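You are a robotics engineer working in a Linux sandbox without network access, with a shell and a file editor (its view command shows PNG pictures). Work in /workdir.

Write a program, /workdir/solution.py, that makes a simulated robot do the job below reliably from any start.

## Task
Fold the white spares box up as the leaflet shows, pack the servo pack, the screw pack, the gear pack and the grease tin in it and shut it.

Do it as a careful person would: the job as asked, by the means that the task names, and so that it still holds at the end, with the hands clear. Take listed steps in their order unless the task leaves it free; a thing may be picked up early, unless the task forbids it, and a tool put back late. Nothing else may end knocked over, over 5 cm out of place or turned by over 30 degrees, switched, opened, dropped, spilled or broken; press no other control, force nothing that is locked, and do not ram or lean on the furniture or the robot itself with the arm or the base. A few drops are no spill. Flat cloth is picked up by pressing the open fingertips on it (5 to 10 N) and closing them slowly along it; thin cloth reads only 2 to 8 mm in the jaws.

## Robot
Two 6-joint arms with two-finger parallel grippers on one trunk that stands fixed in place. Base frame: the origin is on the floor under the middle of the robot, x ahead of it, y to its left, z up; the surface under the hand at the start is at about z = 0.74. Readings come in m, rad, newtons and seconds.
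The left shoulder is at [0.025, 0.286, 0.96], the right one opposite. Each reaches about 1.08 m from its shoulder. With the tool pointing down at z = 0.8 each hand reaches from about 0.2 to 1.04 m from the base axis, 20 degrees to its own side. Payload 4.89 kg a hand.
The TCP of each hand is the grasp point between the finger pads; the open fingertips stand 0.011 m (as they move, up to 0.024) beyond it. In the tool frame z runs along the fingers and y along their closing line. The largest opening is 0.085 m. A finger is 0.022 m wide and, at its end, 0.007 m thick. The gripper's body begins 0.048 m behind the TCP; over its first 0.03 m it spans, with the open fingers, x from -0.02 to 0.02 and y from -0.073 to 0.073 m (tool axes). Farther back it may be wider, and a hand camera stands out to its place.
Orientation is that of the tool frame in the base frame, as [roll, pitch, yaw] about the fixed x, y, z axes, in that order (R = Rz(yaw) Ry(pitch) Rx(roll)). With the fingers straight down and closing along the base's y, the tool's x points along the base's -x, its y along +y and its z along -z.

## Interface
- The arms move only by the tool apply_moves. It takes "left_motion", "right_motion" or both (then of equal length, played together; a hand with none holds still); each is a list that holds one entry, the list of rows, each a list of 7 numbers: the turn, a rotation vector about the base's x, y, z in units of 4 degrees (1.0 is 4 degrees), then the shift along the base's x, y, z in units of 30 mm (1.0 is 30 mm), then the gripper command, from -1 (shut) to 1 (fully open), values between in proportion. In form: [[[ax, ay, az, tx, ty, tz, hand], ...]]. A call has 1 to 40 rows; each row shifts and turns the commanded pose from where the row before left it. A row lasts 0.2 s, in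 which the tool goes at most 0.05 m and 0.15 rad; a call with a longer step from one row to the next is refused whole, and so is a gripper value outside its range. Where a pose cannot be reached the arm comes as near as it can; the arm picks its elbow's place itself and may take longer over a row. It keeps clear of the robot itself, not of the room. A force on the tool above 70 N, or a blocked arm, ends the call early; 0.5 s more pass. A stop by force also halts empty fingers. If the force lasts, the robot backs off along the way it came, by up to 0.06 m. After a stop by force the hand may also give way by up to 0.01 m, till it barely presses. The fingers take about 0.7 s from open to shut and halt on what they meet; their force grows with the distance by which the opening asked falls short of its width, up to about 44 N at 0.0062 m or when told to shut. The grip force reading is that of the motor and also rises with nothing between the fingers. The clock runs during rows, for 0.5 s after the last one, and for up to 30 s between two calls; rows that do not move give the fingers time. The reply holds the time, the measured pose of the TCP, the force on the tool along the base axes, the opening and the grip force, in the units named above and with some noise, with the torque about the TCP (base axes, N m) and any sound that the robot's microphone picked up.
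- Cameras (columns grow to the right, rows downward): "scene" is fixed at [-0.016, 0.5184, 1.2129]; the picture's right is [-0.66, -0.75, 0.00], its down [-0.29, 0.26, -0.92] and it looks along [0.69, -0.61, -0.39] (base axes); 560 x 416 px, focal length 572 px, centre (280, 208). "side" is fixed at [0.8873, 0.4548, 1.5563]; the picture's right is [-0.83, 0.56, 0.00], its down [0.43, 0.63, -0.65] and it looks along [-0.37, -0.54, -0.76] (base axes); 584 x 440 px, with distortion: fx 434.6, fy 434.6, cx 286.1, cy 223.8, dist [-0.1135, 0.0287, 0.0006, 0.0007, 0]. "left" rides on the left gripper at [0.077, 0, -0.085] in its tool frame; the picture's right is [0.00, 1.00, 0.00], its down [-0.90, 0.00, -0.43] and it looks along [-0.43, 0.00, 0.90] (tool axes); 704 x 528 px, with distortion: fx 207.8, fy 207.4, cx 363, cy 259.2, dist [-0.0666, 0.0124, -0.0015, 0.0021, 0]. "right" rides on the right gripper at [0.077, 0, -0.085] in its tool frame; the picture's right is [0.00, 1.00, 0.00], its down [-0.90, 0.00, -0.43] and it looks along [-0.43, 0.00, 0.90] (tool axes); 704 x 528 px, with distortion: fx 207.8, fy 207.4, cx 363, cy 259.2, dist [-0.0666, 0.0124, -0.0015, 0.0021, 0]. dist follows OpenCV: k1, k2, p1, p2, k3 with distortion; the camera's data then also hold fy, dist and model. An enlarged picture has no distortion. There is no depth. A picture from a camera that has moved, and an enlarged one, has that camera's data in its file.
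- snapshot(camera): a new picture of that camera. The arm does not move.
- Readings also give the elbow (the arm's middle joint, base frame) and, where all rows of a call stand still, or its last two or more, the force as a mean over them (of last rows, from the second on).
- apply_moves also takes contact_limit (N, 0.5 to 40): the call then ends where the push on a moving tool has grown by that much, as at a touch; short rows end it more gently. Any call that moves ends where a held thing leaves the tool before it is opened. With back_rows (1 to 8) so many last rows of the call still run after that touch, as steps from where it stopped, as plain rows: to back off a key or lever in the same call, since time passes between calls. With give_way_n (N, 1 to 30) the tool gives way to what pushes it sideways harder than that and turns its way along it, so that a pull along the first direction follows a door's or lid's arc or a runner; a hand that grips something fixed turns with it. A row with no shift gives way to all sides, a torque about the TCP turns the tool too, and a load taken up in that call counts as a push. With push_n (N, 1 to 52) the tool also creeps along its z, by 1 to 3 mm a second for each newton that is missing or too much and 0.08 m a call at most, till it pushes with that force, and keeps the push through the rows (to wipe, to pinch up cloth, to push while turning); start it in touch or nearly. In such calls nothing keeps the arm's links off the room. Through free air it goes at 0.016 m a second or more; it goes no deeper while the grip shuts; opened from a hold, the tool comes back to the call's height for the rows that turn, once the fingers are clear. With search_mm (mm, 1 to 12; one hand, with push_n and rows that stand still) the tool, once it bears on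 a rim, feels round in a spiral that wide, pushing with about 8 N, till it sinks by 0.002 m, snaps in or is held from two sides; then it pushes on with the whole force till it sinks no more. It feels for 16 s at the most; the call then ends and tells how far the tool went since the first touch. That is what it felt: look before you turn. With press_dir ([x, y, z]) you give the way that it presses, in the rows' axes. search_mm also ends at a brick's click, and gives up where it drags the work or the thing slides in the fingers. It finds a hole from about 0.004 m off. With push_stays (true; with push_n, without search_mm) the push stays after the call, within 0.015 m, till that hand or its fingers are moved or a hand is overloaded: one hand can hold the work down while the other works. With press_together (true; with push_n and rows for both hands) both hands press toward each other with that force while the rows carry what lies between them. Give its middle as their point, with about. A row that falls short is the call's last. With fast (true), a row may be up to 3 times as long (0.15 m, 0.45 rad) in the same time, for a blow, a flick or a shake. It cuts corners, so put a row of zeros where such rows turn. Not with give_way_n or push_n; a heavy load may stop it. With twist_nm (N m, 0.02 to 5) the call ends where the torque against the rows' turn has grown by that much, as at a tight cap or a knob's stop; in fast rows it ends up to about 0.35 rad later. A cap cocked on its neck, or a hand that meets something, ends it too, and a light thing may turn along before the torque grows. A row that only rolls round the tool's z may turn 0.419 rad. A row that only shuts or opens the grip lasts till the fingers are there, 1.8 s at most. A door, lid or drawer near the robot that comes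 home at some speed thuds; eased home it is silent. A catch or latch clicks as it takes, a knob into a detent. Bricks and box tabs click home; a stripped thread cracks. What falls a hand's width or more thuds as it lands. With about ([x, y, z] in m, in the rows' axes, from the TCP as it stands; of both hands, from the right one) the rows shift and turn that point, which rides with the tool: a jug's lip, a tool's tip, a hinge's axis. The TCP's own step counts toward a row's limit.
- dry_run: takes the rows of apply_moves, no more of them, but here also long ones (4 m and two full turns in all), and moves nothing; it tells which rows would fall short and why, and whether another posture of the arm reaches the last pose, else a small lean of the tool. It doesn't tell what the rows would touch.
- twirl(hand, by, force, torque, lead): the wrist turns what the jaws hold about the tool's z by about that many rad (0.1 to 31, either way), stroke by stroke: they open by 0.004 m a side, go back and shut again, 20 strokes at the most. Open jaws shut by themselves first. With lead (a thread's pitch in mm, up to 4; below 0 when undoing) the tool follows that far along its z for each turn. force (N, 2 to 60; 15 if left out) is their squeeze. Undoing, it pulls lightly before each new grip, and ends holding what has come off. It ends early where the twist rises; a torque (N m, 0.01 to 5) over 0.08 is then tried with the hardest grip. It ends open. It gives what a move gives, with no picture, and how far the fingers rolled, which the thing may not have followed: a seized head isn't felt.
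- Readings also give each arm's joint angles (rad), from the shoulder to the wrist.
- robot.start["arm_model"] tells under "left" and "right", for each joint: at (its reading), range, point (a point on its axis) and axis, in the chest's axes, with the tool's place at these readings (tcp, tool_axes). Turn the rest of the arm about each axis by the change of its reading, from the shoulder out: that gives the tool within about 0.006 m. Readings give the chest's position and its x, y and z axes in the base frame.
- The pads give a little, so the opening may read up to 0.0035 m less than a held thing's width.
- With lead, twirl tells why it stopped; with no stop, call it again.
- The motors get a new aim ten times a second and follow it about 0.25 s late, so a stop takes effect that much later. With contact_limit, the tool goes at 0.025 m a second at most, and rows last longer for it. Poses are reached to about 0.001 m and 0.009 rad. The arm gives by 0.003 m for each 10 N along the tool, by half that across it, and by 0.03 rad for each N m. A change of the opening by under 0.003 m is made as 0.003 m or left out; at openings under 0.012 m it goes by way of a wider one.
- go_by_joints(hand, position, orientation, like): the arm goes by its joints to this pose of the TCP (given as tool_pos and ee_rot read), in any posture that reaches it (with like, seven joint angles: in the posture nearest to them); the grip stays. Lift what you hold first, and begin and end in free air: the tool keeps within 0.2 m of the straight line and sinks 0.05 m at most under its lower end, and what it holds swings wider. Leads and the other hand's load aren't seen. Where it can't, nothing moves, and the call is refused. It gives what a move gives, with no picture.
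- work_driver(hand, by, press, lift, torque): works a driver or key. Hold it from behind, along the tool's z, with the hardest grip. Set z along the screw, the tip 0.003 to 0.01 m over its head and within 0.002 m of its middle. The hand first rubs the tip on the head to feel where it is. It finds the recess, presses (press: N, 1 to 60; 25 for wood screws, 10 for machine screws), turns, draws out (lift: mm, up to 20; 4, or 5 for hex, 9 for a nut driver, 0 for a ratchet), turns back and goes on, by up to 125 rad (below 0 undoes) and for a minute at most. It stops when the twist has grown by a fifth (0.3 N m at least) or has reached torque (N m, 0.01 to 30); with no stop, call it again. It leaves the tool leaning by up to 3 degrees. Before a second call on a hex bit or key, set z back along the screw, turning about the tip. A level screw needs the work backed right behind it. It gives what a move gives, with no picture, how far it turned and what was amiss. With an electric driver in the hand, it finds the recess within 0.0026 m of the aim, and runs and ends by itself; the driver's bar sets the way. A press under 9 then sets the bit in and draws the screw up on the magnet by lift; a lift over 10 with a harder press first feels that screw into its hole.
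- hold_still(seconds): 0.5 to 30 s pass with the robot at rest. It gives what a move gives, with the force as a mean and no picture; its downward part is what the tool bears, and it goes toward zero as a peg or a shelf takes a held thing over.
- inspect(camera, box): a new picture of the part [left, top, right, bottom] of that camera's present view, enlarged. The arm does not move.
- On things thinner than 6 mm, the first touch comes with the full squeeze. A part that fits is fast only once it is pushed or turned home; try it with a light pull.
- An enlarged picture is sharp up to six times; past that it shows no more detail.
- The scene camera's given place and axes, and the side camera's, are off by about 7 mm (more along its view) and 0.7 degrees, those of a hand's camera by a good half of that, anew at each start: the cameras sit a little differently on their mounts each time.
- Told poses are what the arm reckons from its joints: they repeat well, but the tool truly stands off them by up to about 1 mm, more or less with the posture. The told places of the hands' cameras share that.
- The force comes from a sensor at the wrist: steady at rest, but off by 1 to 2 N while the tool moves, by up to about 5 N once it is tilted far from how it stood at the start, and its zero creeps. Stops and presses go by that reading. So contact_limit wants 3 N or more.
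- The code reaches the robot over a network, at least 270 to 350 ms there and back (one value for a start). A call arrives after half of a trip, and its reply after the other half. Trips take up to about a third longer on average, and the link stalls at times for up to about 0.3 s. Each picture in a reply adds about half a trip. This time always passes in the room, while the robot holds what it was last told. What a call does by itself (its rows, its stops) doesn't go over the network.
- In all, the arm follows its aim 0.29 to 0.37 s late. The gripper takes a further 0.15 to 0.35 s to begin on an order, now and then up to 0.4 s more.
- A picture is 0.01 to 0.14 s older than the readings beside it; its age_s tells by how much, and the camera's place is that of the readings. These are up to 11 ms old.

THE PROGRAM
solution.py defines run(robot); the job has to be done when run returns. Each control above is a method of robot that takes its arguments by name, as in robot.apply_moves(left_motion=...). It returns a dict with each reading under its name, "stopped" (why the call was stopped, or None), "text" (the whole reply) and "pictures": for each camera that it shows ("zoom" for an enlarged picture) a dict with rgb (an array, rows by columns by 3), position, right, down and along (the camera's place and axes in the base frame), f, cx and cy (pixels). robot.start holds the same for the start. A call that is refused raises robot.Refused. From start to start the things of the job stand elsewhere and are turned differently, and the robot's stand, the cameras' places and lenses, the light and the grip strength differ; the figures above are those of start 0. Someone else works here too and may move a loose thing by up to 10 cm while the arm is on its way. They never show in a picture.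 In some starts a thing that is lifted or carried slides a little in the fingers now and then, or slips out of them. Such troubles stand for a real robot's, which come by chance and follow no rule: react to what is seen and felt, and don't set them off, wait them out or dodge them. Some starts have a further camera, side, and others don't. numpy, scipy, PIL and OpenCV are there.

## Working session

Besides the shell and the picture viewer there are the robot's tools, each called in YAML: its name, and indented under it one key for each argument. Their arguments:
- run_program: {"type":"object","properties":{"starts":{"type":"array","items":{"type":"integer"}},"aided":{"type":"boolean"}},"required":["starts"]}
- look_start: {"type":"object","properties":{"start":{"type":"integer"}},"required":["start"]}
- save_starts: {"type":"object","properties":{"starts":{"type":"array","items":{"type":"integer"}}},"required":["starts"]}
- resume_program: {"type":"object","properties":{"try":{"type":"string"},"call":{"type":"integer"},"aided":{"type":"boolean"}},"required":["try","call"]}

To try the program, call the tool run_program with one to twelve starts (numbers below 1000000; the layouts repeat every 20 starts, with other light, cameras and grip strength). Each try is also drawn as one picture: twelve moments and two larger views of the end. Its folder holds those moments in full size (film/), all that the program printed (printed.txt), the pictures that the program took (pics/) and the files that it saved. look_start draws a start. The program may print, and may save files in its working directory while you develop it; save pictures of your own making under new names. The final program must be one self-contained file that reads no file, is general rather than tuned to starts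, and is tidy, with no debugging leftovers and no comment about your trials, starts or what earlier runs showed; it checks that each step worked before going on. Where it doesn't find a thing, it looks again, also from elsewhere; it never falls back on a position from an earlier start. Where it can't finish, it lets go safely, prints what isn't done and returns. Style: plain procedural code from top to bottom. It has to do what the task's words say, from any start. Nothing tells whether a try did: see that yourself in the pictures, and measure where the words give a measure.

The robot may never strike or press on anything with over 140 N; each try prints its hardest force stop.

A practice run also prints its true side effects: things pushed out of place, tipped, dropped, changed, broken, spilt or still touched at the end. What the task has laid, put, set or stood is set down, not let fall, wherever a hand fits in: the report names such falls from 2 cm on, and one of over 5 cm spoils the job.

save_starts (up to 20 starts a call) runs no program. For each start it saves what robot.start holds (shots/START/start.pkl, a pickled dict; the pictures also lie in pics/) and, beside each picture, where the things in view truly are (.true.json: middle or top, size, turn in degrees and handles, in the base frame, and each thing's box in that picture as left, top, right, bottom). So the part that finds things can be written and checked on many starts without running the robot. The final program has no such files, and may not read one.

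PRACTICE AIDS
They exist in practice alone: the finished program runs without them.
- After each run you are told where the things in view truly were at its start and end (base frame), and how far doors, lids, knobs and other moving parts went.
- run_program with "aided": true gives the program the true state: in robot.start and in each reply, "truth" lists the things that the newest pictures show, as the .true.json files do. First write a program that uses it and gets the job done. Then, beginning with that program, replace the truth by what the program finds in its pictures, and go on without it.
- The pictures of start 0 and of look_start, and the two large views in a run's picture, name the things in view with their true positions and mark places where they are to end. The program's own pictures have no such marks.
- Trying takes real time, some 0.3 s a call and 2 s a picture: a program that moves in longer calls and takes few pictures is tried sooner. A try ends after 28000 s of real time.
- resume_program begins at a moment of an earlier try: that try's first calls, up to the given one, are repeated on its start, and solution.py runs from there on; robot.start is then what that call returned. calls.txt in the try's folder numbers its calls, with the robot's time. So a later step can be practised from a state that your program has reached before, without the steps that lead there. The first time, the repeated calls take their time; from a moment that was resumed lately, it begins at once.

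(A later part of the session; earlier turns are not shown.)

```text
truly, at the start (base frame, m): white spares box middle [0.66, 0.072, 0.741], turned -72.0 degrees; servo pack middle [0.683, 0.345, 0.75], turned 20.0 degrees; white spares box inside top [0.662, 0.072, 0.743], turned -72.0 degrees; screw pack middle [0.572, -0.14, 0.748], turned -67.0 degrees; gear pack middle [0.51, 0.227, 0.748], turned 13.0 degrees; grease tin middle [0.744, -0.197, 0.748], turned -71.0 degrees; white spares box left side middle [0.626, 0.173, 0.741], turned to -0.0 degrees (shut 90.0, open 0.0); white spares box left back ear middle [0.709, 0.2, 0.741], turned to 0.0 degrees (shut 90.0, open 0.0); white spares box left front ear middle [0.543, 0.146, 0.741], turned to -0.0 degrees (shut 90.0, open 0.0); white spares box right front ear middle [0.611, -0.058, 0.741], turned to -0.0 degrees (shut 90.0, open 0.0); white spares box left lid wing middle [0.793, 0.217, 0.741], turned to 0.0 degrees (shut 90.0, open 0.0); ring bearing middle [0.6, -0.385, 0.745], turned -90.0 degrees; white spares box back wall middle [0.743, 0.099, 0.741], turned to -0.0 degrees (shut 90.0, open 0.0); white spares box right side middle [0.694, -0.03, 0.741], turned to -0.0 degrees (shut 90.0, open 0.0); white spares box front wall middle [0.577, 0.044, 0.741], turned to -0.0 degrees (shut 90.0, open 0.0); white spares box lid middle [0.821, 0.125, 0.741], turned to -0.0 degrees (shut 90.0, open 0.0)
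truly, at the end (base frame, m): white spares box middle [0.545, 0.042, 0.741], turned -90.0 degrees; servo pack middle [0.522, 0.076, 0.753], turned -88.0 degrees; white spares box inside top [0.547, 0.042, 0.743], turned -90.0 degrees; screw pack middle [0.567, 0.072, 0.751], turned -89.0 degrees; gear pack middle [0.521, 0.011, 0.751], turned 90.0 degrees; grease tin middle [0.566, 0.009, 0.751], turned -72.0 degrees; white spares box right back ear middle [0.604, -0.011, 0.767], turned to 89.4 degrees (shut 90.0, open 0.0); white spares box left back ear middle [0.603, 0.096, 0.767], turned to 89.4 degrees (shut 90.0, open 0.0); white spares box right lid wing middle [0.549, -0.035, 0.775], turned to 88.2 degrees (shut 90.0, open 0.0); white spares box left lid wing middle [0.549, 0.12, 0.775], turned to 88.3 degrees (shut 90.0, open 0.0); white spares box right side middle [0.545, -0.039, 0.767], turned to 89.2 degrees (shut 90.0, open 0.0); white spares box left side middle [0.545, 0.124, 0.767], turned to 89.2 degrees (shut 90.0, open 0.0); white spares box lid middle [0.552, 0.042, 0.793], turned to 91.7 degrees (shut 90.0, open 0.0); white spares box back wall middle [0.608, 0.043, 0.767], turned to 87.4 degrees (shut 90.0, open 0.0); white spares box right front ear middle [0.487, -0.01, 0.767], turned to 89.6 degrees (shut 90.0, open 0.0); white spares box left front ear middle [0.486, 0.095, 0.767], turned to 89.6 degrees (shut 90.0, open 0.0)
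truly, parts that move: white spares box left side turns from 90 (shut) to 0 (open) degrees: -0 at the start, -0 to 151.9 on the way, 89.2 at the end; white spares box left back ear turns from 90 (shut) to 0 (open) degrees: 0 at the start, -42.8 to 153.1 on the way, 89.4 at the end; white spares box left front ear turns from 90 (shut) to 0 (open) degrees: -0 at the start, -42.4 to 152.8 on the way, 89.6 at the end; white spares box right front ear turns from 90 (shut) to 0 (open) degrees: -0 at the start, -35.4 to 151.6 on the way, 89.6 at the end; white spares box left lid wing turns from 90 (shut) to 0 (open) degrees: 0 at the start, 0 to 118.3 on the way, 88.3 at the end; white spares box back wall turns from 90 (shut) to 0 (open) degrees: -0 at the start, -0.9 to 90.5 on the way, 87.4 at the end; white spares box right side turns from 90 (shut) to 0 (open) degrees: -0 at the start, -0 to 150.2 on the way, 89.2 at the end; white spares box front wall turns from 90 (shut) to 0 (open) degrees: -0 at the start, -0 to 90.5 on the way, 89.4 at the end
Trouble: the box has been moved.
The box is folded, packed and shut.

start 46: the program ran to its end; ended at 808 s after 285 calls; force stops 0; side effects: none; picture: runs/061_start46/film.png
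truly, at the start (base frame, m): white spares box middle [0.518, 0.015, 0.741], turned -84.0 degrees; servo pack middle [0.478, 0.298, 0.75], turned -94.0 degrees; white spares box inside top [0.52, 0.015, 0.743], turned -84.0 degrees; screw pack middle [0.461, -0.191, 0.748], turned -69.0 degrees; gear pack middle [0.757, 0.278, 0.748], turned 91.0 degrees; grease tin middle [0.619, -0.185, 0.748], turned -33.0 degrees; white spares box left back ear middle [0.593, 0.131, 0.741], turned to 0.0 degrees (shut 90.0, open 0.0); white spares box left side middle [0.506, 0.122, 0.741], turned to -0.0 degrees (shut 90.0, open 0.0); white spares box right back ear middle [0.616, -0.082, 0.741], turned to 0.0 degrees (shut 90.0, open 0.0); white spares box right side middle [0.53, -0.091, 0.741], turned to -0.0 degrees (shut 90.0, open 0.0); white spares box left lid wing middle [0.679, 0.129, 0.741], turned to 0.0 degrees (shut 90.0, open 0.0); white spares box right lid wing middle [0.7, -0.061, 0.741], turned to 0.0 degrees (shut 90.0, open 0.0); white spares box left front ear middle [0.419, 0.112, 0.741], turned to -0.0 degrees (shut 90.0, open 0.0); turntable middle [0.62, -0.465, 0.766], turned -90.0 degrees; ring bearing middle [0.5, -0.435, 0.745], turned -90.0 degrees; white spares box right front ear middle [0.443, -0.101, 0.741], turned to -0.0 degrees (shut 90.0, open 0.0)
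truly, at the end (base frame, m): white spares box middle [0.524, 0.046, 0.741], turned -89.0 degrees; servo pack middle [0.501, 0.077, 0.753], turned -88.0 degrees; white spares box inside top [0.525, 0.046, 0.743], turned -89.0 degrees; screw pack middle [0.548, 0.077, 0.751], turned -90.0 degrees; gear pack middle [0.502, 0.012, 0.751], turned 90.0 degrees; grease tin middle [0.546, 0.012, 0.751], turned -32.0 degrees; white spares box left back ear middle [0.581, 0.1, 0.767], turned to 89.6 degrees (shut 90.0, open 0.0); white spares box right back ear middle [0.583, -0.007, 0.767], turned to 89.6 degrees (shut 90.0, open 0.0); white spares box right lid wing middle [0.529, -0.031, 0.774], turned to 88.7 degrees (shut 90.0, open 0.0); white spares box left lid wing middle [0.527, 0.123, 0.774], turned to 88.8 degrees (shut 90.0, open 0.0); white spares box right side middle [0.524, -0.036, 0.767], turned to 89.2 degrees (shut 90.0, open 0.0); white spares box left side middle [0.523, 0.128, 0.767], turned to 89.2 degrees (shut 90.0, open 0.0); white spares box lid middle [0.531, 0.046, 0.793], turned to 92.0 degrees (shut 90.0, open 0.0); white spares box back wall middle [0.586, 0.047, 0.767], turned to 87.5 degrees (shut 90.0, open 0.0); white spares box right front ear middle [0.466, -0.007, 0.767], turned to 89.6 degrees (shut 90.0, open 0.0); white spares box left front ear middle [0.465, 0.098, 0.767], turned to 89.6 degrees (shut 90.0, open 0.0)
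truly, parts that move: white spares box left back ear turns from 90 (shut) to 0 (open) degrees: 0 at the start, -42.2 to 152.5 on the way, 89.6 at the end; white spares box left side turns from 90 (shut) to 0 (open) degrees: -0 at the start, -0 to 151.8 on the way, 89.2 at the end; white spares box right back ear turns from 90 (shut) to 0 (open) degrees: 0 at the start, -43.5 to 152.9 on the way, 89.6 at the end; white spares box right side turns from 90 (shut) to 0 (open) degrees: -0 at the start, -0 to 152.1 on the way, 89.2 at the end; white spares box left lid wing turns from 90 (shut) to 0 (open) degrees: 0 at the start, 0 to 119.4 on the way, 88.8 at the end; white spares box right lid wing turns from 90 (shut) to 0 (open) degrees: 0 at the start, 0 to 117.7 on the way, 88.7 at the end; white spares box left front ear turns from 90 (shut) to 0 (open) degrees: -0 at the start, -41.8 to 152.2 on the way, 89.6 at the end; white spares box right front ear turns from 90 (shut) to 0 (open) degrees: -0 at the start, -43.1 to 152.1 on the way, 89.6 at the end
The box is folded, packed and shut.
```

```bash
cd /workdir && grep -h confirm runs/061*/log.txt | head -60; grep -B4 -A4 Trouble runs/061_start45/log.txt; wc -l src/*.py
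```

```text
  confirm 0.70 [ 0.1 -0.   0. ]
  confirm 0.84 [-0.2 -0.3  0. ]
  confirm 0.77 [ 0.3 -0.  -0. ]
  confirm 0.68 [-0.1 -0.   0. ]
  confirm 0.70 [ 0.4  0.2 -0.1]
  confirm 0.73 [ 0.1  0.3 -0.1]
  confirm 0.63 [-0.3 -0.2  0. ]
  confirm 0.67 [ 0.1  0.6 -0.1]
  confirm 0.43 [ 0.1  0.3 -0.2]
  confirm 0.75 [0.  0.4 0. ]
  confirm 0.88 [-0.1 -0.3 -0. ]
  confirm 0.86 [ 0.2 -0.2  0. ]
  confirm 0.73 [ 0.2  0.1 -0. ]
  confirm 0.76 [ 0.4  0.  -0. ]
  confirm 0.73 [-0.  -0.1 -0. ]
  confirm 0.65 [-0.  -0.1 -0. ]
  confirm 0.66 [-0.2 -0.  -0. ]
  confirm 0.47 [ 0.   2.2 -0.1]
  confirm 0.88 [ 0.6  0.4 -0.1]
  confirm 0.86 [ 0.  -0.3 -0. ]
  confirm 0.84 [0.4 0.2 0. ]
  confirm 0.68 [ 0.2 -0.3  0.1]
  confirm 0.75 [ 0.6  0.2 -0. ]
  confirm 0.80 [ 0.1  0.4 -0.1]
  confirm 0.71 [-1.1 -0.8  0.2]
  confirm 0.75 [ 0.1  0.4 -0. ]
  confirm 0.42 [0.3 3.3 0.1]
  confirm 0.83 [-0.1 -0.2  0. ]
  confirm 0.87 [ 0.2 -0.   0. ]
  confirm 0.86 [ 0.3  0.1 -0. ]
  confirm 0.60 [ 0.  -0.4  0.1]
  confirm 0.75 [ 0.3  0.1 -0. ]
  confirm 0.81 [ 0.1  0.1 -0. ]
  confirm 0.60 [ 0.1 -0.8  0.2]
  confirm 0.80 [ 0.   0.1 -0.1]
  confirm 0.56 [-0.1  0.7 -0.3]
  confirm 0.81 [ 0.2 -0.   0. ]
  confirm 0.88 [ 0.1 -0.  -0. ]
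  confirm 0.83 [0.2 0.  0. ]
  confirm 0.64 [ 0.7 -0.1  0. ]
  confirm 0.75 [-0.2 -0.  -0. ]
  confirm 0.81 [-0.4  0.1  0. ]
  confirm 0.70 [ 0.3 -0.2  0. ]
  confirm 0.75 [-0.4 -0.   0. ]
  confirm 0.37 [0.4 0.5 0.4]
  confirm 0.76 [-0.3 -0.4  0.1]
  confirm 0.88 [ 0.2 -0.2  0. ]
  confirm 0.80 [ 0.4  0.1 -0. ]
  confirm 0.76 [-0.2 -0.4  0.1]
  confirm 0.75 [0.1 0.8 0. ]
  confirm 0.79 [ 0.   0.7 -0.1]
  confirm 0.73 [-0.1 -0.7  0.1]
  confirm 0.77 [-0.1  0.6 -0.2]
  confirm 0.44 [ 0.3  1.3 -0. ]
  confirm 0.75 [-0.   0.2 -0. ]
  confirm 0.88 [-0.3  0.  -0. ]
  confirm 0.86 [ 0.   0.1 -0. ]
  confirm 0.71 [-0.  -0.2  0.1]
  confirm 0.77 [ 0.3  0.4 -0.1]
  confirm 0.81 [-0.3  0.6 -0.1]
#277  thing grease tin [566.8   9.9   0. ] 0.57 err [  1.2  -0.9 -72. ]
#280 look [545.7  42.7 -89.4] 0.75  err [ 0.   0.9 -0.2] fw=91(89) wt=83(90) iw=97(90) bw=33(34) lid=1(0) flap=49(46) ls=94(89) llw=93(89) lfe=90(90) lbe=88(84) rs=93(89) rlw=92(89) rfe=90(90) rbe=86(84)
== stage 17 shut_lid call 280 t 806.3
  confirm 0.32 [-7.2  3.7 -0.4]
Trouble: the box has been moved.
#287 look [545.6  42.5 -89.5] 0.74  err [-0.1  1.  -0.2] fw=91(89) wt=83(90) iw=97(90) bw=33(34) lid=1(0) flap=49(46) ls=94(89) llw=93(89) lfe=90(90) lbe=88(84) rs=93(89) rlw=92(89) rfe=90(90) rbe=86(84)
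  cover 0.61 [-2.4 -0.5 -0.8] 60.2
  in [-4.4  2.1 14.4]
  58 [-2.3  0.6  3.6]
  115 src/a_model.py
  189 src/b_arms.py
  285 src/c_vision.py
  141 src/d_look.py
  250 src/e_things.py
  412 src/f_fold.py
  141 src/g_shut.py
   67 src/h_run.py
   81 src/z_debug.py
 1681 total
```

```bash
cd /workdir && cat build.py && cat src/a_model.py src/b_arms.py
```

```text
#!/usr/bin/env python3
# build.py [final] [state=RUN:STAGE] [stop=N] [extra=file] [snap=0]
import sys,glob,base64,zlib,py_compile
o=dict(a.split('=') if '=' in a else (a,1) for a in sys.argv[1:])
fs=sorted(glob.glob('/workdir/src/[a-y]_*.py')); s=''.join(open(f).read() for f in fs)
if 'final' in o:
    s=''.join(l for l in s.splitlines(True) if not l.rstrip().endswith('#D'))
else:
    if 'stop' in o: s+='\nSTOP=%s\n'%o['stop']
    if 'snap' in o: s+='\nSNAP=%s\n'%o['snap']
    if 'state' in o:
        r,k=o['state'].split(':'); f=glob.glob('/workdir/runs/%s*/**/state_%02d_*.pkl'%(r,int(k)),recursive=True); assert len(f)==1,f; print(f[0])
        s+='\nSTATE=%r\n'%base64.b64encode(zlib.compress(open(f[0],'rb').read()))
    s+=open('/workdir/src/z_debug.py').read()
    if 'extra' in o: s+=open(o['extra']).read()
open('/workdir/solution.py','w').write(s); py_compile.compile('/workdir/solution.py',doraise=True); print(s.count('\n'),'lines')
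"""Fold the white spares box from its flat blank, pack the four things in it and shut it.

Lengths are in mm and angles in degrees. The box frame has its origin on the table under the
middle of the box's floor, X to the box's right, Y toward its lid and Z up. The table frame is
the robot's base frame raised to the table top.
"""
import re

import cv2
import numpy as np
from scipy.ndimage import map_coordinates
from scipy.optimize import least_squares
from scipy.spatial.transform import Rotation

TABLE_HEIGHT = 740.0
HANDS = ("left", "right")
HAND = {-1: "left", 1: "right"}
SIDE = {"left": -1, "right": 1}
OTHER = {"left": "right", "right": "left"}
UP = np.array([0.0, 0.0, 1.0])

# The things in their order of packing: length, width, height, colour, place in the box.
THINGS = {
    "servo pack": (52, 36, 20, "blue", (-29, -21)),
    "screw pack": (46, 30, 17, "red", (-30, 24)),
    "gear pack": (42, 32, 17, "green", (33, -21)),
    "grease tin": (39, 39, 17, "yellow", (33, 23)),
}


def mirrored(half):
    return half + [(-x, y) for x, y in reversed(half)]


# The blank's panels: parent, a point of the crease, the way from the crease outward, outline.
PANELS = {
    "floor": (None, (0, 0), 0, mirrored([(81.5, -61.5), (81.5, 61.5)])),
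    "front wall": ("floor", (0, -61.5), -90, mirrored([(82.8, -113), (82.8, -61.5)])),
    "wall top": ("front wall", (0, -113), -90, mirrored([(78.7, -119), (78.7, -113)])),
    "inner wall": ("wall top", (0, -119), -90, mirrored(
        [(27, -167.7), (29, -170.7), (61, -170.7), (63, -167.7), (75.9, -167.7), (78.8, -119)])),
    "back wall": ("floor", (0, 61.5), 90, mirrored([(81.5, 61.5), (81.5, 113)])),
    "lid": ("back wall", (0, 113), 90, mirrored([(78.2, 113), (78.2, 226.5)])),
    "flap": ("lid", (0, 226.5), 90, mirrored([(72.6, 226.5), (60.9, 268.8)])),
}
for s in (-1, 1):
    PANELS["side", s] = ("floor", (81.5 * s, 0), 90 - 90 * s, [
        (s * x, y) for x, y in ((81.5, -58.8), (132.8, -58.8), (132.8, 58.8), (81.5, 58.8))])
    PANELS["wing", s] = ("lid", (77 * s, 0), 90 - 90 * s, [
        (s * x, y) for x, y in ((77, 119.5), (86, 121), (95, 127.7), (104, 137.7), (112, 150.7),
                                (120.3, 166.3), (120.3, 202.8), (77, 219.8))])
    for e in (-1, 1):
        PANELS["ear", s, e] = (("side", s), (0, 58.8 * e), 90 * e, [
            (s * x, e * y) for x, y in ((84.5, 58.8), (130.8, 58.8), (130.8, 97.5), (120.7, 117.5), (84.5, 117.5))])

# What the program knows at the moment.
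S = {}


class Failed(Exception):
    """A step that could not be done."""


class Upset(Failed):
    """A step that was broken off by something unforeseen, and may be begun again."""


def cs(angle):
    return np.cos(np.radians(angle)), np.sin(np.radians(angle))


def level(azimuth):
    return np.array([*cs(azimuth), 0.0])


def unit(v):
    return np.asarray(v, float) / np.linalg.norm(v)


def wrap(angle):
    return (angle + 180) % 360 - 180


def turn(axis, angle):
    return Rotation.from_rotvec(np.radians(angle) * np.asarray(axis, float)).as_matrix()


def to_table(points, place=None):
    x, y, yaw = S["box"] if place is None else place
    return np.asarray(points, float) @ turn(UP, yaw).T + [x, y, 0]


def to_box(points, place=None):
    x, y, yaw = S["box"] if place is None else place
    return (np.asarray(points, float) - [x, y, 0]) @ turn(UP, yaw)


def panel_frames(place, folds):
    """For each panel, the turn and shift that take it from the flat blank to the table frame."""
    frames = {"floor": (turn(UP, place[2]), np.array([place[0], place[1], 0.0]))}
    for name, (parent, crease, outward, _) in PANELS.items():
        if parent:
            R, t = frames[parent]
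            fold, pivot = turn(level(outward - 90), folds[name]), np.array([*crease, 1.5])
            frames[name] = (R @ fold, t + R @ (pivot - fold @ pivot))
    return frames


def card_faces(place, folds):
    """The card as polygons in the table frame: both faces of each panel and its cut edges."""
    faces = []
    for name, (R, t) in panel_frames(place, folds).items():
        low, high = (np.array([(x, y, z) for x, y in PANELS[name][3]]) @ R.T + t for z in (0, 3))
        faces += [low, high] + [np.array([low[i - 1], low[i], high[i], high[i - 1]]) for i in range(len(low))]
    return faces


# ---------------------------------------------------------------- arms
# A pose is the TCP's place and axes in the table frame and the opening asked of the jaws.

def measured(hand):
    reading = S["reading"]
    return (np.array(reading[hand + "_tool_pos"]) * 1000 - TABLE_HEIGHT * UP,
            Rotation.from_euler("xyz", reading[hand + "_ee_rot"]).as_matrix())


def opening(hand):
    return S["reading"][hand + "_finger_gap"] * 1000


def force(hand):
    return np.array(S["reading"][hand + "_force"])


def settle(*hands):
    """Count the next moves from where the hands are measured to be."""
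    for hand in hands:
        S["aim"][hand] = (*measured(hand), S["aim"][hand][2])


def tool(camera, lean=0.0, toward=None):
    """Fingers down, the camera toward an azimuth; the wrist leans that way or toward another."""
    upright = np.column_stack([level(camera), np.cross(-UP, level(camera)), -UP])
    return turn(level((camera if toward is None else toward) + 90), lean) @ upright


def tool_along(up, camera):
    """The wrist in the direction up from the fingertips, the camera toward an azimuth."""
    z = -unit(up)
    x = unit(level(camera) - z * (level(camera) @ z))
    return np.column_stack([x, np.cross(z, x), z])


def finger_length(gap):
    """How far the fingertips stand beyond the TCP at this opening."""
    return np.sqrt(57.5 ** 2 - (gap / 2 - 5.7) ** 2) - 33


def tip(point, axes, gap=0.0, edge=(0, 0), ask=None, frame=None):
    """The pose that puts the fingertips' middle, or a point beside it (edge), at a point of the box."""
    frame = S["box"] if frame is None else frame
    R = turn(UP, frame[2]) @ axes
    return to_table(point, frame) - R @ [*edge, finger_length(gap)], R, gap if ask is None else ask


def touching(point, normal, axes):
    """The pose in which the shut fingertips just touch a face at a point."""
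    x, y, _ = abs(axes.T @ normal)
    return tip(point + normal * (11 * x + 7 * y), axes)


def shifted(pose, by):
    return pose[0] + by, pose[1], pose[2]


def raised(pose, by):
    return shifted(pose, by * UP)


def asking(pose, gap):
    return pose[0], pose[1], gap


def viewing(x, y, height, camera=180):
    """The pose in which a hand's camera stands at that height over a point of the table."""
    return np.array([x, y, height]) - tool(camera) @ [77, 0, -85], tool(camera), 0.0


def posture(hand, pose):
    """How much farther the arm could stretch in this pose, and the turn of its last joint."""
    s = -SIDE[hand]
    x, _, z = pose[1].T
    wrist = pose[0] - 242 * z - [60, 420 * s, 960 - TABLE_HEIGHT]
    pan = np.degrees(np.arctan2(wrist[1], wrist[0]) + s * np.arcsin(134 / max(134, np.hypot(*wrist[:2]))))
    link = unit(np.cross(z, level(pan + 90)))
    joint = wrist - 100 * link
    return 817 - np.hypot(joint @ level(pan), joint[2]), np.degrees(np.arctan2(np.cross(-link, x) @ z, -link @ x))


def ease(hand, poses):
    """The least margin to the arm's limits over these poses; below 0 one is out of reach."""
    return min(min(stretch - 12, 2 * (165 - abs(roll))) for stretch, roll in (posture(hand, p) for p in poses))


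def steps_through(paths, step):
    """Each hand's poses, row by row, through the given ones."""
    rows = {hand: [] for hand in paths}
    now = {hand: S["aim"][hand] for hand in paths}
    for i in range(max(len(path) for path in paths.values())):
        new = {hand: path[min(i, len(path) - 1)] for hand, path in paths.items()}
        shift = {hand: new[hand][0] - now[hand][0] for hand in paths}
        spin = {hand: np.degrees(Rotation.from_matrix(new[hand][1] @ now[hand][1].T).as_rotvec()) for hand in paths}
        count = max(1, *(int(np.ceil(max(np.linalg.norm(shift[h]) / step, np.linalg.norm(spin[h]) / 7))) for h in paths))
        for hand in paths:
            rows[hand] += [(now[hand][0] + shift[hand] * k / count, turn(spin[hand], k / count) @ now[hand][1], new[hand][2])
                           for k in range(1, count + 1)]
        now = new
    return rows


def play(rows, **options):
    """One call of apply_moves; returns why it stopped, if it did."""
    motions = {}
    for hand, poses in rows.items():
        motions[hand + "_motion"] = [[
            [*(np.degrees(Rotation.from_matrix(b[1] @ a[1].T).as_rotvec()) / 4).tolist(), *((b[0] - a[0]) / 30).tolist(),
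             float(np.clip(b[2] / 42.5 - 1, -1, 1))] for a, b in zip([S["aim"][hand]] + poses, poses)]]
    S["reading"] = reply = S["robot"].apply_moves(**motions, **options)
    dbg_reply(reply)  #D
    for hand, poses in rows.items():
        S["aim"][hand] = poses[-1]
    S["clicks"] += sum(line.count("click") for line in reply["text"].split("\n") if line.startswith("heard"))
    if reply["stopped"] or "out of reach" in reply["text"]:
        settle(*HANDS)
        return reply["stopped"] or "a pose is out of reach"
    return None


def move(paths, step=40.0, carrying=False, **options):
    """Take the hands through their poses together. Returns False if a touch, or the loss of what
    is carried, ended the move early."""
    rows = steps_through({hand: path if isinstance(path, list) else [path] for hand, path in paths.items()}, step)
    while any(rows.values()):
        stop = play({hand: poses[:40] for hand, poses in rows.items()}, **options)
        done = 40
        if stop and "held thing" in stop and not carrying:
            done = int(re.search(r"row (\d+)", stop).group(1)) - 1
            for hand in rows:
                S["aim"][hand] = asking(S["aim"][hand], rows[hand][done][2])
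        elif stop and ("held thing" in stop or "contact_limit" in options):
            return False
        elif stop:
            raise Upset(stop)
        rows = {hand: poses[done:] for hand, poses in rows.items()}
        if stop:
            rows = steps_through(rows, step)
    return True


def spin_between(hand, start, goal):
    """The turn about the vertical from one pose to another, the way round that the wrist allows."""
    roll = posture(hand, goal)[1] - posture(hand, start)[1]
    change = goal[1] @ start[1].T
    return wrap(np.degrees(np.arctan2(change[1, 0] - change[0, 1], change[0, 0] + change[1, 1])) + roll) - roll


def travel(goals, clear=None):
    """Go through free air: up to a clear height, over to the goals and down to them."""
    height = (S["clear"] if clear is None else clear) + finger_length(0)
    paths = {}
    for hand, goal in goals.items():
        start, over = (raised(pose, max(0.0, height - pose[0][2])) for pose in (S["aim"][hand], goal))
        if ease(hand, [over]) < 0 and over[0][2] > goal[0][2]:
            over = shifted(over, -level(0) * (over[0][2] - goal[0][2]))
        spin = spin_between(hand, start, over)
        halfway = Rotation.from_matrix([turn(UP, spin / 2) @ start[1], turn(UP, -spin / 2) @ over[1]]).mean().as_matrix()
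        paths[hand] = [start, ((start[0] + over[0]) / 2, halfway, goal[2]), over, goal]
    move(paths)
    settle(*goals)


def lower(hand, pose):
    """Come down, feeling, to a pose that should be free."""
    if not move({hand: pose}, step=10, contact_limit=12):
        raise Upset("something is in the way of the %s hand" % hand)


def bear(hand, pose, depth):
    """From a pose just over the card, press straight down with about 2 N for each mm of depth."""
    before = force(hand)
    outward = unit((pose[0] - [60, -420 * SIDE[hand], 0]) * [1, 1, 0])
    down = shifted(pose, -depth * (0.22 * outward + UP))
    move({hand: [pose, down]}, step=4)
    move({hand: shifted(down, (force(hand) - before) * [0.18, 0.18, 0])})
    S["bearing"][hand] = pose
    dbg("bear", force(hand) - before)  #D
    return (force(hand) - before)[2]


def unbear(*hands):
    """Ease off the hands that press, the way they came."""
    paths = {hand: raised(S["bearing"].pop(hand), 3) for hand in hands if hand in S["bearing"]}
    if paths:
        move(paths, step=4)
```

```bash
cd /workdir && cat src/c_vision.py src/d_look.py
```

```text
# ---------------------------------------------------------------- pictures

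CELL = 3.0
GRID = np.stack(np.meshgrid(np.arange(150, 1150, CELL), np.arange(-600, 700, CELL), [0.0], indexing="ij"), -1)[:, :, 0]


def prepare(camera, picture):
    """A picture without lens distortion, with a map that is +1 on white card and -1 on the table."""
    K = np.array([[picture["f"], 0, picture["cx"]], [0, picture.get("fy", picture["f"]), picture["cy"]], [0, 0, 1]])
    rgb = np.asarray(picture["rgb"], np.float32)[:, :, :3]
    if picture.get("dist") is not None:
        rgb = cv2.undistort(rgb, K, np.array(picture["dist"], float))
    soft = cv2.GaussianBlur(rgb, (0, 0), 1.0) + 4
    white = np.median(soft[soft.min(2) >= np.percentile(soft.min(2), 92)], axis=0)
    red, _, blue = (soft / white).transpose(2, 0, 1)
    warm, bright = np.clip((np.log(red / blue) - 0.12) / 0.18, 0, 1), np.clip((blue - 0.3) / 0.2, 0, 1)
    return {"camera": camera, "K": K, "rgb": (rgb + 4) / white,
            "card": ((1 - warm) * bright - warm * np.clip((red - 0.15) / 0.1, 0, 1)).astype(np.float32),
            "position": np.array(picture["position"]) * 1000 - TABLE_HEIGHT * UP,
            "axes": np.array([picture["right"], picture["down"], picture["along"]], float)}


def take(*cameras):
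    return [prepare(camera, S["robot"].snapshot(camera=camera)["pictures"][camera]) for camera in cameras]


def project(picture, points, mount=None):
    """Pixels of table-frame points. The mount holds the camera's shift, turn and edge blur."""
    mount = S["mounts"][picture["camera"]] if mount is None else mount
    seen = ((points - picture["position"]) @ picture["axes"].T - mount[:3]) @ turn(mount[3:6], 1)
    return (seen / np.maximum(seen[..., 2:], 10.0) @ picture["K"].T)[..., :2]


def project_all(picture, polygons):
    return np.split(project(picture, np.concatenate(polygons)), np.cumsum([len(p) for p in polygons])[:-1])


def sample(image, pixels):
    pixels = pixels.astype(np.float32)
    return cv2.remap(image.astype(np.float32), pixels[..., 0], pixels[..., 1], cv2.INTER_LINEAR)


def filled(polygons, shape):
    mask = np.zeros(shape, np.uint8)
    for polygon in polygons:
        cv2.fillPoly(mask, [np.round(np.clip(polygon, -9000, 9000) * 16).astype(np.int32)], 1, shift=4)
    return mask


def cells(points):
    """Column and row of table-frame points in the maps of the table."""
    return (np.asarray(points)[..., :2] - GRID[0, 0, :2])[..., ::-1] / CELL


# ---------------------------------------------------------------- finding the box

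def search_box(pictures, yaws, radius):
    """Coarse place of the box: its outline is laid over the table at each turn."""
    maps = [sample(p["card"], project(p, GRID)) for p in pictures]
    x, y, _ = S["box"]
    column, row = np.round(cells([x, y])).astype(int)
    best = (-np.inf, None)
    for yaw in yaws:
        score = 0
        for picture, seen in zip(pictures, maps):
            eye = picture["position"]
            shadows = [eye + (f - eye) * eye[2] / np.maximum(eye[2] - f[:, 2:], 30) for f in card_faces((x, y, yaw), S["folds"])]
            mask = filled([(f[:, 1::-1] - [y, x]) / CELL + 110 for f in shadows], (221, 221)).astype(np.float32)
            rim = cv2.blur(mask, (3, 3)) - cv2.blur(mask, (15, 15))
            score = score + cv2.filter2D(seen, -1, rim + 0.05 * mask, borderType=cv2.BORDER_CONSTANT)
        score[np.hypot(GRID[..., 0] - x, GRID[..., 1] - y) > radius] = -np.inf
        if score.max() > best[0]:
            best = (score.max(), (*GRID.reshape(-1, 3)[score.argmax(), :2], yaw))
    S["box"] = np.array(best[1])


def over_table(picture):
    """The pixels that look toward the table top, where white can only be card."""
    rows, columns = np.indices(picture["card"].shape)
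    rays = np.dstack([columns, rows, np.ones_like(rows)]) @ np.linalg.inv(picture["K"]).T @ picture["axes"]
    return room(picture["position"] - rays * picture["position"][2] / np.minimum(rays[..., 2:], -0.01)).min(2) > 8


def search_fold(pictures, name, low, high):
    """Coarse angle of a fold: the one at which the box covers most card and least table."""
    angles = np.arange(low, high + 1, 5.0)
    scores = -0.3 * abs(angles - S["folds"][name])
    for picture in pictures:
        evidence = np.minimum(picture["card"], over_table(picture))
        for i, angle in enumerate(angles):
            faces = card_faces(S["box"], {**S["folds"], name: angle})
            scores[i] += (evidence * filled(project_all(picture, faces), evidence.shape)).sum()
    S["folds"][name] = angles[scores.argmax()]


def rim_points():
    """Points along the card's cut edges, each with its panel and the edge's direction."""
    names, points, directions = [], [], []
    for name, (_, _, _, outline) in PANELS.items():
        corners = np.array([(x, y, 0.0) for x, y in outline])
        for a, b in zip(corners, np.roll(corners, -1, axis=0)):
            length = np.linalg.norm(b - a)
            for d in np.arange(3, length - 2.9, 3.0):
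                for z in (0, 3):
                    names.append(list(PANELS).index(name))
                    points.append(a + unit(b - a) * d + z * UP)
                    directions.append(unit(b - a))
    return np.array(names), np.array(points), np.array(directions)


RIM_PANEL, RIM_POINT, RIM_DIRECTION = rim_points()


def rim(place, folds, along=0.0):
    R, t = (np.array(part)[RIM_PANEL] for part in zip(*panel_frames(place, folds).values()))
    return np.einsum("nij,nj->ni", R, RIM_POINT + along * RIM_DIRECTION) + t


def card_edges(picture, span):
    """Where the card's outline against the table lies, within span pixels of where it is expected."""
    height, width = picture["card"].shape
    pixels = project(picture, rim(S["box"], S["folds"]))
    normals = (project(picture, rim(S["box"], S["folds"], 1.0)) - pixels)[:, ::-1] * [1, -1]
    normals /= np.linalg.norm(normals, axis=1, keepdims=True) + 1e-9
    mask = filled([4 * f for f in project_all(picture, card_faces(S["box"], S["folds"]))], (4 * height, 4 * width))

    def covered(distance):
        return map_coordinates(mask, 4 * (pixels + distance * normals).T[::-1], order=0, cval=1) > 0

    normals[covered(0.4)] *= -1
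    index = np.flatnonzero(~covered(0.4) & ~covered(3) & ~covered(5) & covered(-2.5))
    if len(index) == 0:
        return index, pixels[index], normals[index], 0
    steps = np.arange(-span - 4, span + 4.1, 0.5)
    lines = sample(picture["rgb"], pixels[index, None] + steps[:, None] * normals[index, None]) + 0.01
    inner, outer = cv2.blur(lines, (3, 1))[:, 3:-13], cv2.blur(lines, (3, 1))[:, 13:-3]
    fall = cv2.GaussianBlur(lines[:, 7:-9, 2] - lines[:, 9:-7, 2], (5, 1), 1.0)
    warmth_in, warmth_out = (np.log(c[..., 0] / c[..., 2]) for c in (inner, outer))
    likely = (warmth_in < 0.22) & (warmth_out - warmth_in > 0.15) & (outer[..., 0] > 0.15) & (inner[..., 2] > 1.25 * outer[..., 2])
    peak = (fall >= np.roll(fall, 1, 1)) & (fall > np.roll(fall, -1, 1)) & (fall > 0.04) & likely
    peak[:, [0, -1]] = False
    k = np.where(peak, fall / (1 + (steps[8:-8] / span) ** 2), 0).argmax(1)
    found = np.flatnonzero(peak.any(1))
    a, b, c = (fall[found, k[found] + i] for i in (-1, 0, 1))
    offset = steps[8:-8][k[found]] + 0.25 * (a - c) / (a - 2 * b + c)
    return index[found], pixels[index[found]] + offset[:, None] * normals[index[found]], normals[index[found]], len(index)


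def fit_box(pictures, free=(), calibrate=False):
    """Refine the box's place, the free folds and, if asked, the cameras' mounts on the card's edges.

    Returns the share of the outline that is seen where it should be."""
    cameras = sorted({p["camera"] for p in pictures}) if calibrate else []
    first = np.r_[S["box"], [S["folds"][name] for name in free], *(S["mounts"][c] for c in cameras)]
    doubt = np.r_[30, 30, 10, [25] * len(free), [5, 5, 8, 0.5, 0.5, 0.5, 0.3] * len(cameras)]

    def unpack(x):
        mounts = dict(zip(cameras, x[3 + len(free):].reshape(-1, 7)))
        return x[:3], {**S["folds"], **dict(zip(free, x[3:]))}, {**S["mounts"], **mounts}

    def misses(x):
        place, folds, mounts = unpack(x)
        points = rim(place, folds)
        return np.concatenate([((project(p, points[index], mounts[p["camera"]]) - pixels) * normals).sum(1) + mounts[p["camera"]][6]
                               for p, (index, pixels, normals, _) in zip(pictures, edges)])

    x = first
    for span in (14, 9, 6, 3, 2):
        edges = [card_edges(p, span) for p in pictures]
        x = least_squares(lambda v: np.r_[misses(v), (v - first) / doubt], x, loss="cauchy", f_scale=span / 5, max_nfev=12, x_scale=doubt).x
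        S["box"], S["folds"], S["mounts"] = unpack(x)
    S["miss"] = misses(x); S["edges"] = edges  #D
    return np.sum(abs(misses(x)) < 1) / max(1, sum(e[3] for e in edges))


# ---------------------------------------------------------------- finding the table and the things

def outline(place):
    """The flat blank's panels, laid on the table at that place."""
    return [to_table([(x, y, 0) for x, y in panel[3]], place) for panel in PANELS.values()]


def distance_from(polygons):
    """Map of the table with each cell's distance from the nearest polygon."""
    return cv2.distanceTransform(1 - filled([cells(p) for p in polygons], GRID.shape[:2]), cv2.DIST_L2, 5) * CELL


def find_table(pictures):
    """The free rectangle of table top around the blank, as each side's outward normal and offset."""
    away = distance_from(outline(S["box"]))
    votes = 0
    for picture in pictures:
        pixels = project(picture, GRID)
        colour = np.log(sample(cv2.GaussianBlur(picture["rgb"], (0, 0), 1.5), pixels) + 0.005)
        brown = np.median(colour[(away > 15) & (away < 60) & (sample(picture["card"], pixels) < -0.5)], axis=0)
        red, green, blue = (colour - brown).transpose(2, 0, 1)
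        like = (abs(red - green) < 0.09) & (abs(green - blue) < 0.16) & (green > -0.9) & (green < -0.5 * brown[1])
        votes = votes + np.where(like, 1.0, -1.0 * (green > -0.7))
    votes = np.where(away < 6, 0.2, np.sign(votes))[::2, ::2].ravel()
    middle = to_table([0, 49, 0])
    best = (-np.inf, None)
    for yaw in range(-45, 45):
        normals = np.array([level(yaw + 90 * k) for k in range(4)])
        reach = (GRID[::2, ::2].reshape(-1, 3) - middle) @ normals.T
        limits = np.full(4, 150.0)
        for k in list(range(4)) * 3:
            band = (reach[:, k] >= 0) & (reach[:, k - 1] < limits[k - 1]) & (reach[:, k - 3] < limits[k - 3])
            limits[k] = 3 + 3 * np.cumsum(np.bincount((reach[band, k] / 3).astype(int), votes[band])).argmax()
        score = votes[(reach < limits).all(1)].sum()
        if score > best[0]:
            best = (score, (normals, limits + normals @ middle))
    S["table"] = best[1]


def room(points):
    """How far points lie inside each side of the table."""
    normals, offsets = S["table"]
    return offsets - np.asarray(points)[..., :2] @ normals[:, :2].T


def colourful(rgb, colour):
    """0 to 1: how clearly the pixels have that colour."""
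    red, green, blue = np.log(rgb + 0.02).transpose(2, 0, 1)
    excess = {"red": red - np.maximum(green, blue) - 0.5, "yellow": np.minimum(red, green) - blue - 0.55,
              "green": green - np.maximum(red, blue) - 0.06, "blue": blue - np.maximum(red, green) - 0.1}[colour]
    return np.clip(excess / 0.2, 0, 1) * (rgb.max(2) > 0.15)


def thing_outline(name, place, margin=0.0):
    a, b = THINGS[name][0] / 2 + margin, THINGS[name][1] / 2 + margin
    corners = [a * level(t) for t in range(0, 360, 15)] if a == b else [(a, b, 0), (-a, b, 0), (-a, -b, 0), (a, -b, 0)]
    return to_table(corners, place)


def match_thing(name, pictures, centre, radius, floor):
    """Best place for a thing's silhouette within radius of centre, and how well it fits there.

    A centre with a turn is where the thing is expected: that turn is preferred a little, and
    there the silhouette counts even if glare hides the colour."""
    length, width, height, colour, _ = THINGS[name]
    cell = 1.0 if radius < 50 else 3.0
    half = int(66 / cell)
    steps = np.arange(-radius - 50, radius + 50, cell)
    grid = np.stack(np.meshgrid(centre[0] + steps, centre[1] + steps, [floor + height], indexing="ij"), -1)[:, :, 0]
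    seen, coloured = [], 0
    for picture in pictures:
        pixels = project(picture, grid)
        own, card = colourful(sample(picture["rgb"], pixels), colour), sample(picture["card"], pixels)
        # Print and glare look white: away from the box, white counts as part of the thing.
        box = cv2.dilate(filled(project_all(picture, card_faces(S["box"], S["folds"])), picture["card"].shape), np.ones((9, 9)))
        seen.append(np.max([own, 0.4 * np.clip(card + 0.6, 0, 1), 0.85 * card * (1 - sample(box, pixels))], 0).astype(np.float32))
        coloured = np.maximum(coloured, own)
    coloured = cv2.blur(coloured.astype(np.float32), (int((width + 16) / cell),) * 2)
    off = np.hypot(steps[:, None], steps)
    allowed = ((coloured > 0.08) | (len(centre) > 2) & (off < 12)) & (room(grid).min(2) > 0) & (off <= radius)
    best = (0.0, None)
    for yaw in np.arange(0, 180, 2 * cell) if length > width else [0]:
        score = 0
        for picture, image in zip(pictures, seen):
            eye = picture["position"] - [centre[0], centre[1], floor]
            masks = []
            for margin in (0, 6):
                top = thing_outline(name, (0, 0, yaw), margin)
                hull = cv2.convexHull(np.r_[top, top + (eye - top) * height / eye[2]][:, 1::-1].astype(np.float32))[:, 0]
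                fine = filled([(hull / cell + half) * 4 + 1.5], (8 * half + 4,) * 2).astype(np.float32)
                masks.append(cv2.resize(fine, (2 * half + 1,) * 2, interpolation=cv2.INTER_AREA))
            inside, around = masks[0], masks[1] - masks[0]
            score = score + cv2.filter2D(image, -1, inside / inside.sum() - around / around.sum()) / len(pictures)
        score[~allowed] = 0
        if len(centre) > 2 and length > width:
            score *= 1 - 0.15 * cs(yaw - centre[2])[1] ** 2
        if score.max() > best[0]:
            best = (score.max(), np.array([*grid.reshape(-1, 3)[score.argmax(), :2], yaw]))
    return best


def find_thing(name, pictures, centre, radius, floor=0.0):
    """Place of a thing within radius of centre, or None if it is not seen there."""
    score, place = match_thing(name, pictures, centre, radius, floor)
    if place is not None:
        score, place = match_thing(name, pictures, place, 24, floor)
    S["score"] = score  #D
    return place if score > 0.25 else None


# ---------------------------------------------------------------- looking

def rest(*hands):
    """Lift the hands to where their cameras see the whole box."""
    unbear(*hands)
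    x, y, _ = S["box"]
    travel({hand: viewing(min(x + 20, 600), np.clip(y, -100, 140) - 135 * SIDE[hand], 275) for hand in hands})


def look(expected=None):
    """Measure the box's place, and the folds given with their expected, least and greatest angle."""
    expected = expected or {}
    box, folds = S["box"], {**S["folds"], **{name: angles[0] for name, angles in expected.items()}}
    rest(*HANDS)
    for again in (False, True):
        pictures = overview(min(box[0], 580), box[1]) if again else take(*HANDS)
        for radius in (0, 250):
            S["box"], S["folds"] = box, dict(folds)
            if radius:
                search_box(pictures, box[2] + np.arange(-92, 93, 4), radius)
            fit_box(pictures)
            for name, (_, low, high) in expected.items():
                search_fold(pictures, name, low, high)
            seen = fit_box(pictures, list(expected))
            dbg_look(seen, radius)  #D
            if seen > 0.45:
                follow_things(pictures, box)
                return
    S["box"], S["folds"] = box, folds
    raise Failed("the box is not seen where it should be")


def look_again():
    """Look after a mishap, when back wall and lid, once creased, may stand at any angle."""
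    look({"back wall": (50, 20, 90), "lid": (25, 0, 90)} if S["folds"]["back wall"] > 20 else None)


def follow_things(pictures, box_before):
    """Things in the box have gone along with it; those on the table may have been moved by someone."""
    for name, place in S["things"].items():
        x, y, _ = to_box([*place[:2], 0], box_before)
        if floor_under(place, box_before):
            S["things"][name] = np.array([*to_table((x, y, 0))[:2], place[2] + S["box"][2] - box_before[2]])
        else:
            score, found = match_thing(name, pictures, place, 130, 0.0)
            if score > 0.3 and np.hypot(*(found - place)[:2]) > 12:
                dbg("  MOVED", name, place, found, score)  #D
                S["things"][name] = found


def floor_under(place, box=None):
    """The height of what a thing lies on: the table, or the floor of the box once its walls stand."""
    x, y, _ = to_box([*place[:2], 0], box)
    return 3.0 if abs(x) < 80 and abs(y) < 60 and S["folds"]["front wall"] > 45 else 0.0


def confirm_box(camera):
    """Make sure that the box has stayed where it was seen."""
    if S["unmoved"]:
        return
    before = S["box"]
    seen = fit_box(take(camera))
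    shift, S["box"] = S["box"] - before, before
    dbg("  confirm %.2f" % seen, shift)  #D
    if seen < 0.2 or np.hypot(*shift[:2]) > 6 or abs(shift[2]) > 4:
        raise Upset("the box has been moved")


def overview(x=500, y=0):
    """Pictures of the whole table from high above it and from the fixed camera."""
    unbear(*HANDS)
    goals = {}
    for hand in HANDS:
        position, axes, _ = viewing(x, y - 190 * SIDE[hand], 500)
        goals[hand] = (position, turn(level(90), 8) @ axes, 0.0)
    travel(goals, 250)
    return take("left", "right", "scene")


def calibrate(pictures):
    """Find how the cameras sit on their mounts, from the blank as seen from several sides."""
    x, y, _ = S["work"]
    travel({hand: viewing(x + 60, y - 75 * SIDE[hand], 270, 100 * SIDE[hand]) for hand in HANDS})
    pictures = pictures + take(*HANDS)
    travel({hand: viewing(x, y - 150 * SIDE[hand], 240, -140 * SIDE[hand]) for hand in HANDS})
    pictures += take(*HANDS)
    for _ in range(2):
        seen = fit_box(pictures, [name for name in PANELS if S["folds"][name] != 0], calibrate=True)
    dbg_look(seen, False); dbg("mounts", *(S["mounts"][c] for c in HANDS))  #D
    if seen < 0.5:
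        raise Failed("the blank's outline is not seen clearly")


def find_things(names, pictures):
    """Note where these things lie; those that are not seen are looked for from other places."""
    for view in ((500, 0), (580, 90), (440, -90), None):
        for name in names:
            S["things"][name] = find_thing(name, pictures, (650, 50), 500)
        names = [name for name in names if S["things"][name] is None]
        if not names:
            return
        if view:
            pictures = overview(*view)
    raise Failed("not found: " + ", ".join(names))


def far_room(points):
    """Least distance of points from the table's sides where the leaflet or the next table may be."""
    return room(points)[..., S["table"][0][:, 0] > -0.3].min()


def working_place():
    """Where the blank lies best for both arms, its lid away from the robot and clear of the leaflet."""
    places = [(x, y, -90.0) for x in range(470, 600, 3) for y in range(-80, 120, 5)]
    places.sort(key=lambda p: np.hypot(p[0] - 528, (p[1] - 40) / 2))
    for place in places:
        floor = to_table([(x, y, 0) for x in (-100, 100) for y in (-85, 85)], place)
        hands = to_table([(x, y, 0) for x, y in ((-240, 183), (-60, 315), (60, 315), (240, 183))], place)
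        if room(floor).min() >= 0 and far_room(hands) >= 0 and far_room(to_table((0, 49, 0), place)) >= 245:
            return np.array(place)
    return None


def survey():
    """Find the blank, the table and the things, and choose the place to work at."""
    if "STATE" in globals(): return  #D
    for view in ((500, 0), (580, 90), (440, -90)):
        pictures = overview(*view)
        S["box"] = np.array([600.0, 50.0, 0.0])
        search_box(pictures, range(-180, 180, 4), 500)
        if fit_box(pictures, calibrate=True) > 0.5:
            find_table(pictures)
            S["work"] = working_place()
            if S["work"] is not None:
                calibrate(pictures)
                find_things(list(THINGS), pictures)
                dbg("work", S["work"], S["table"][1]); dbg_things()  #D
                return
    raise Failed("the flat blank, or room to fold it, is not found")
```

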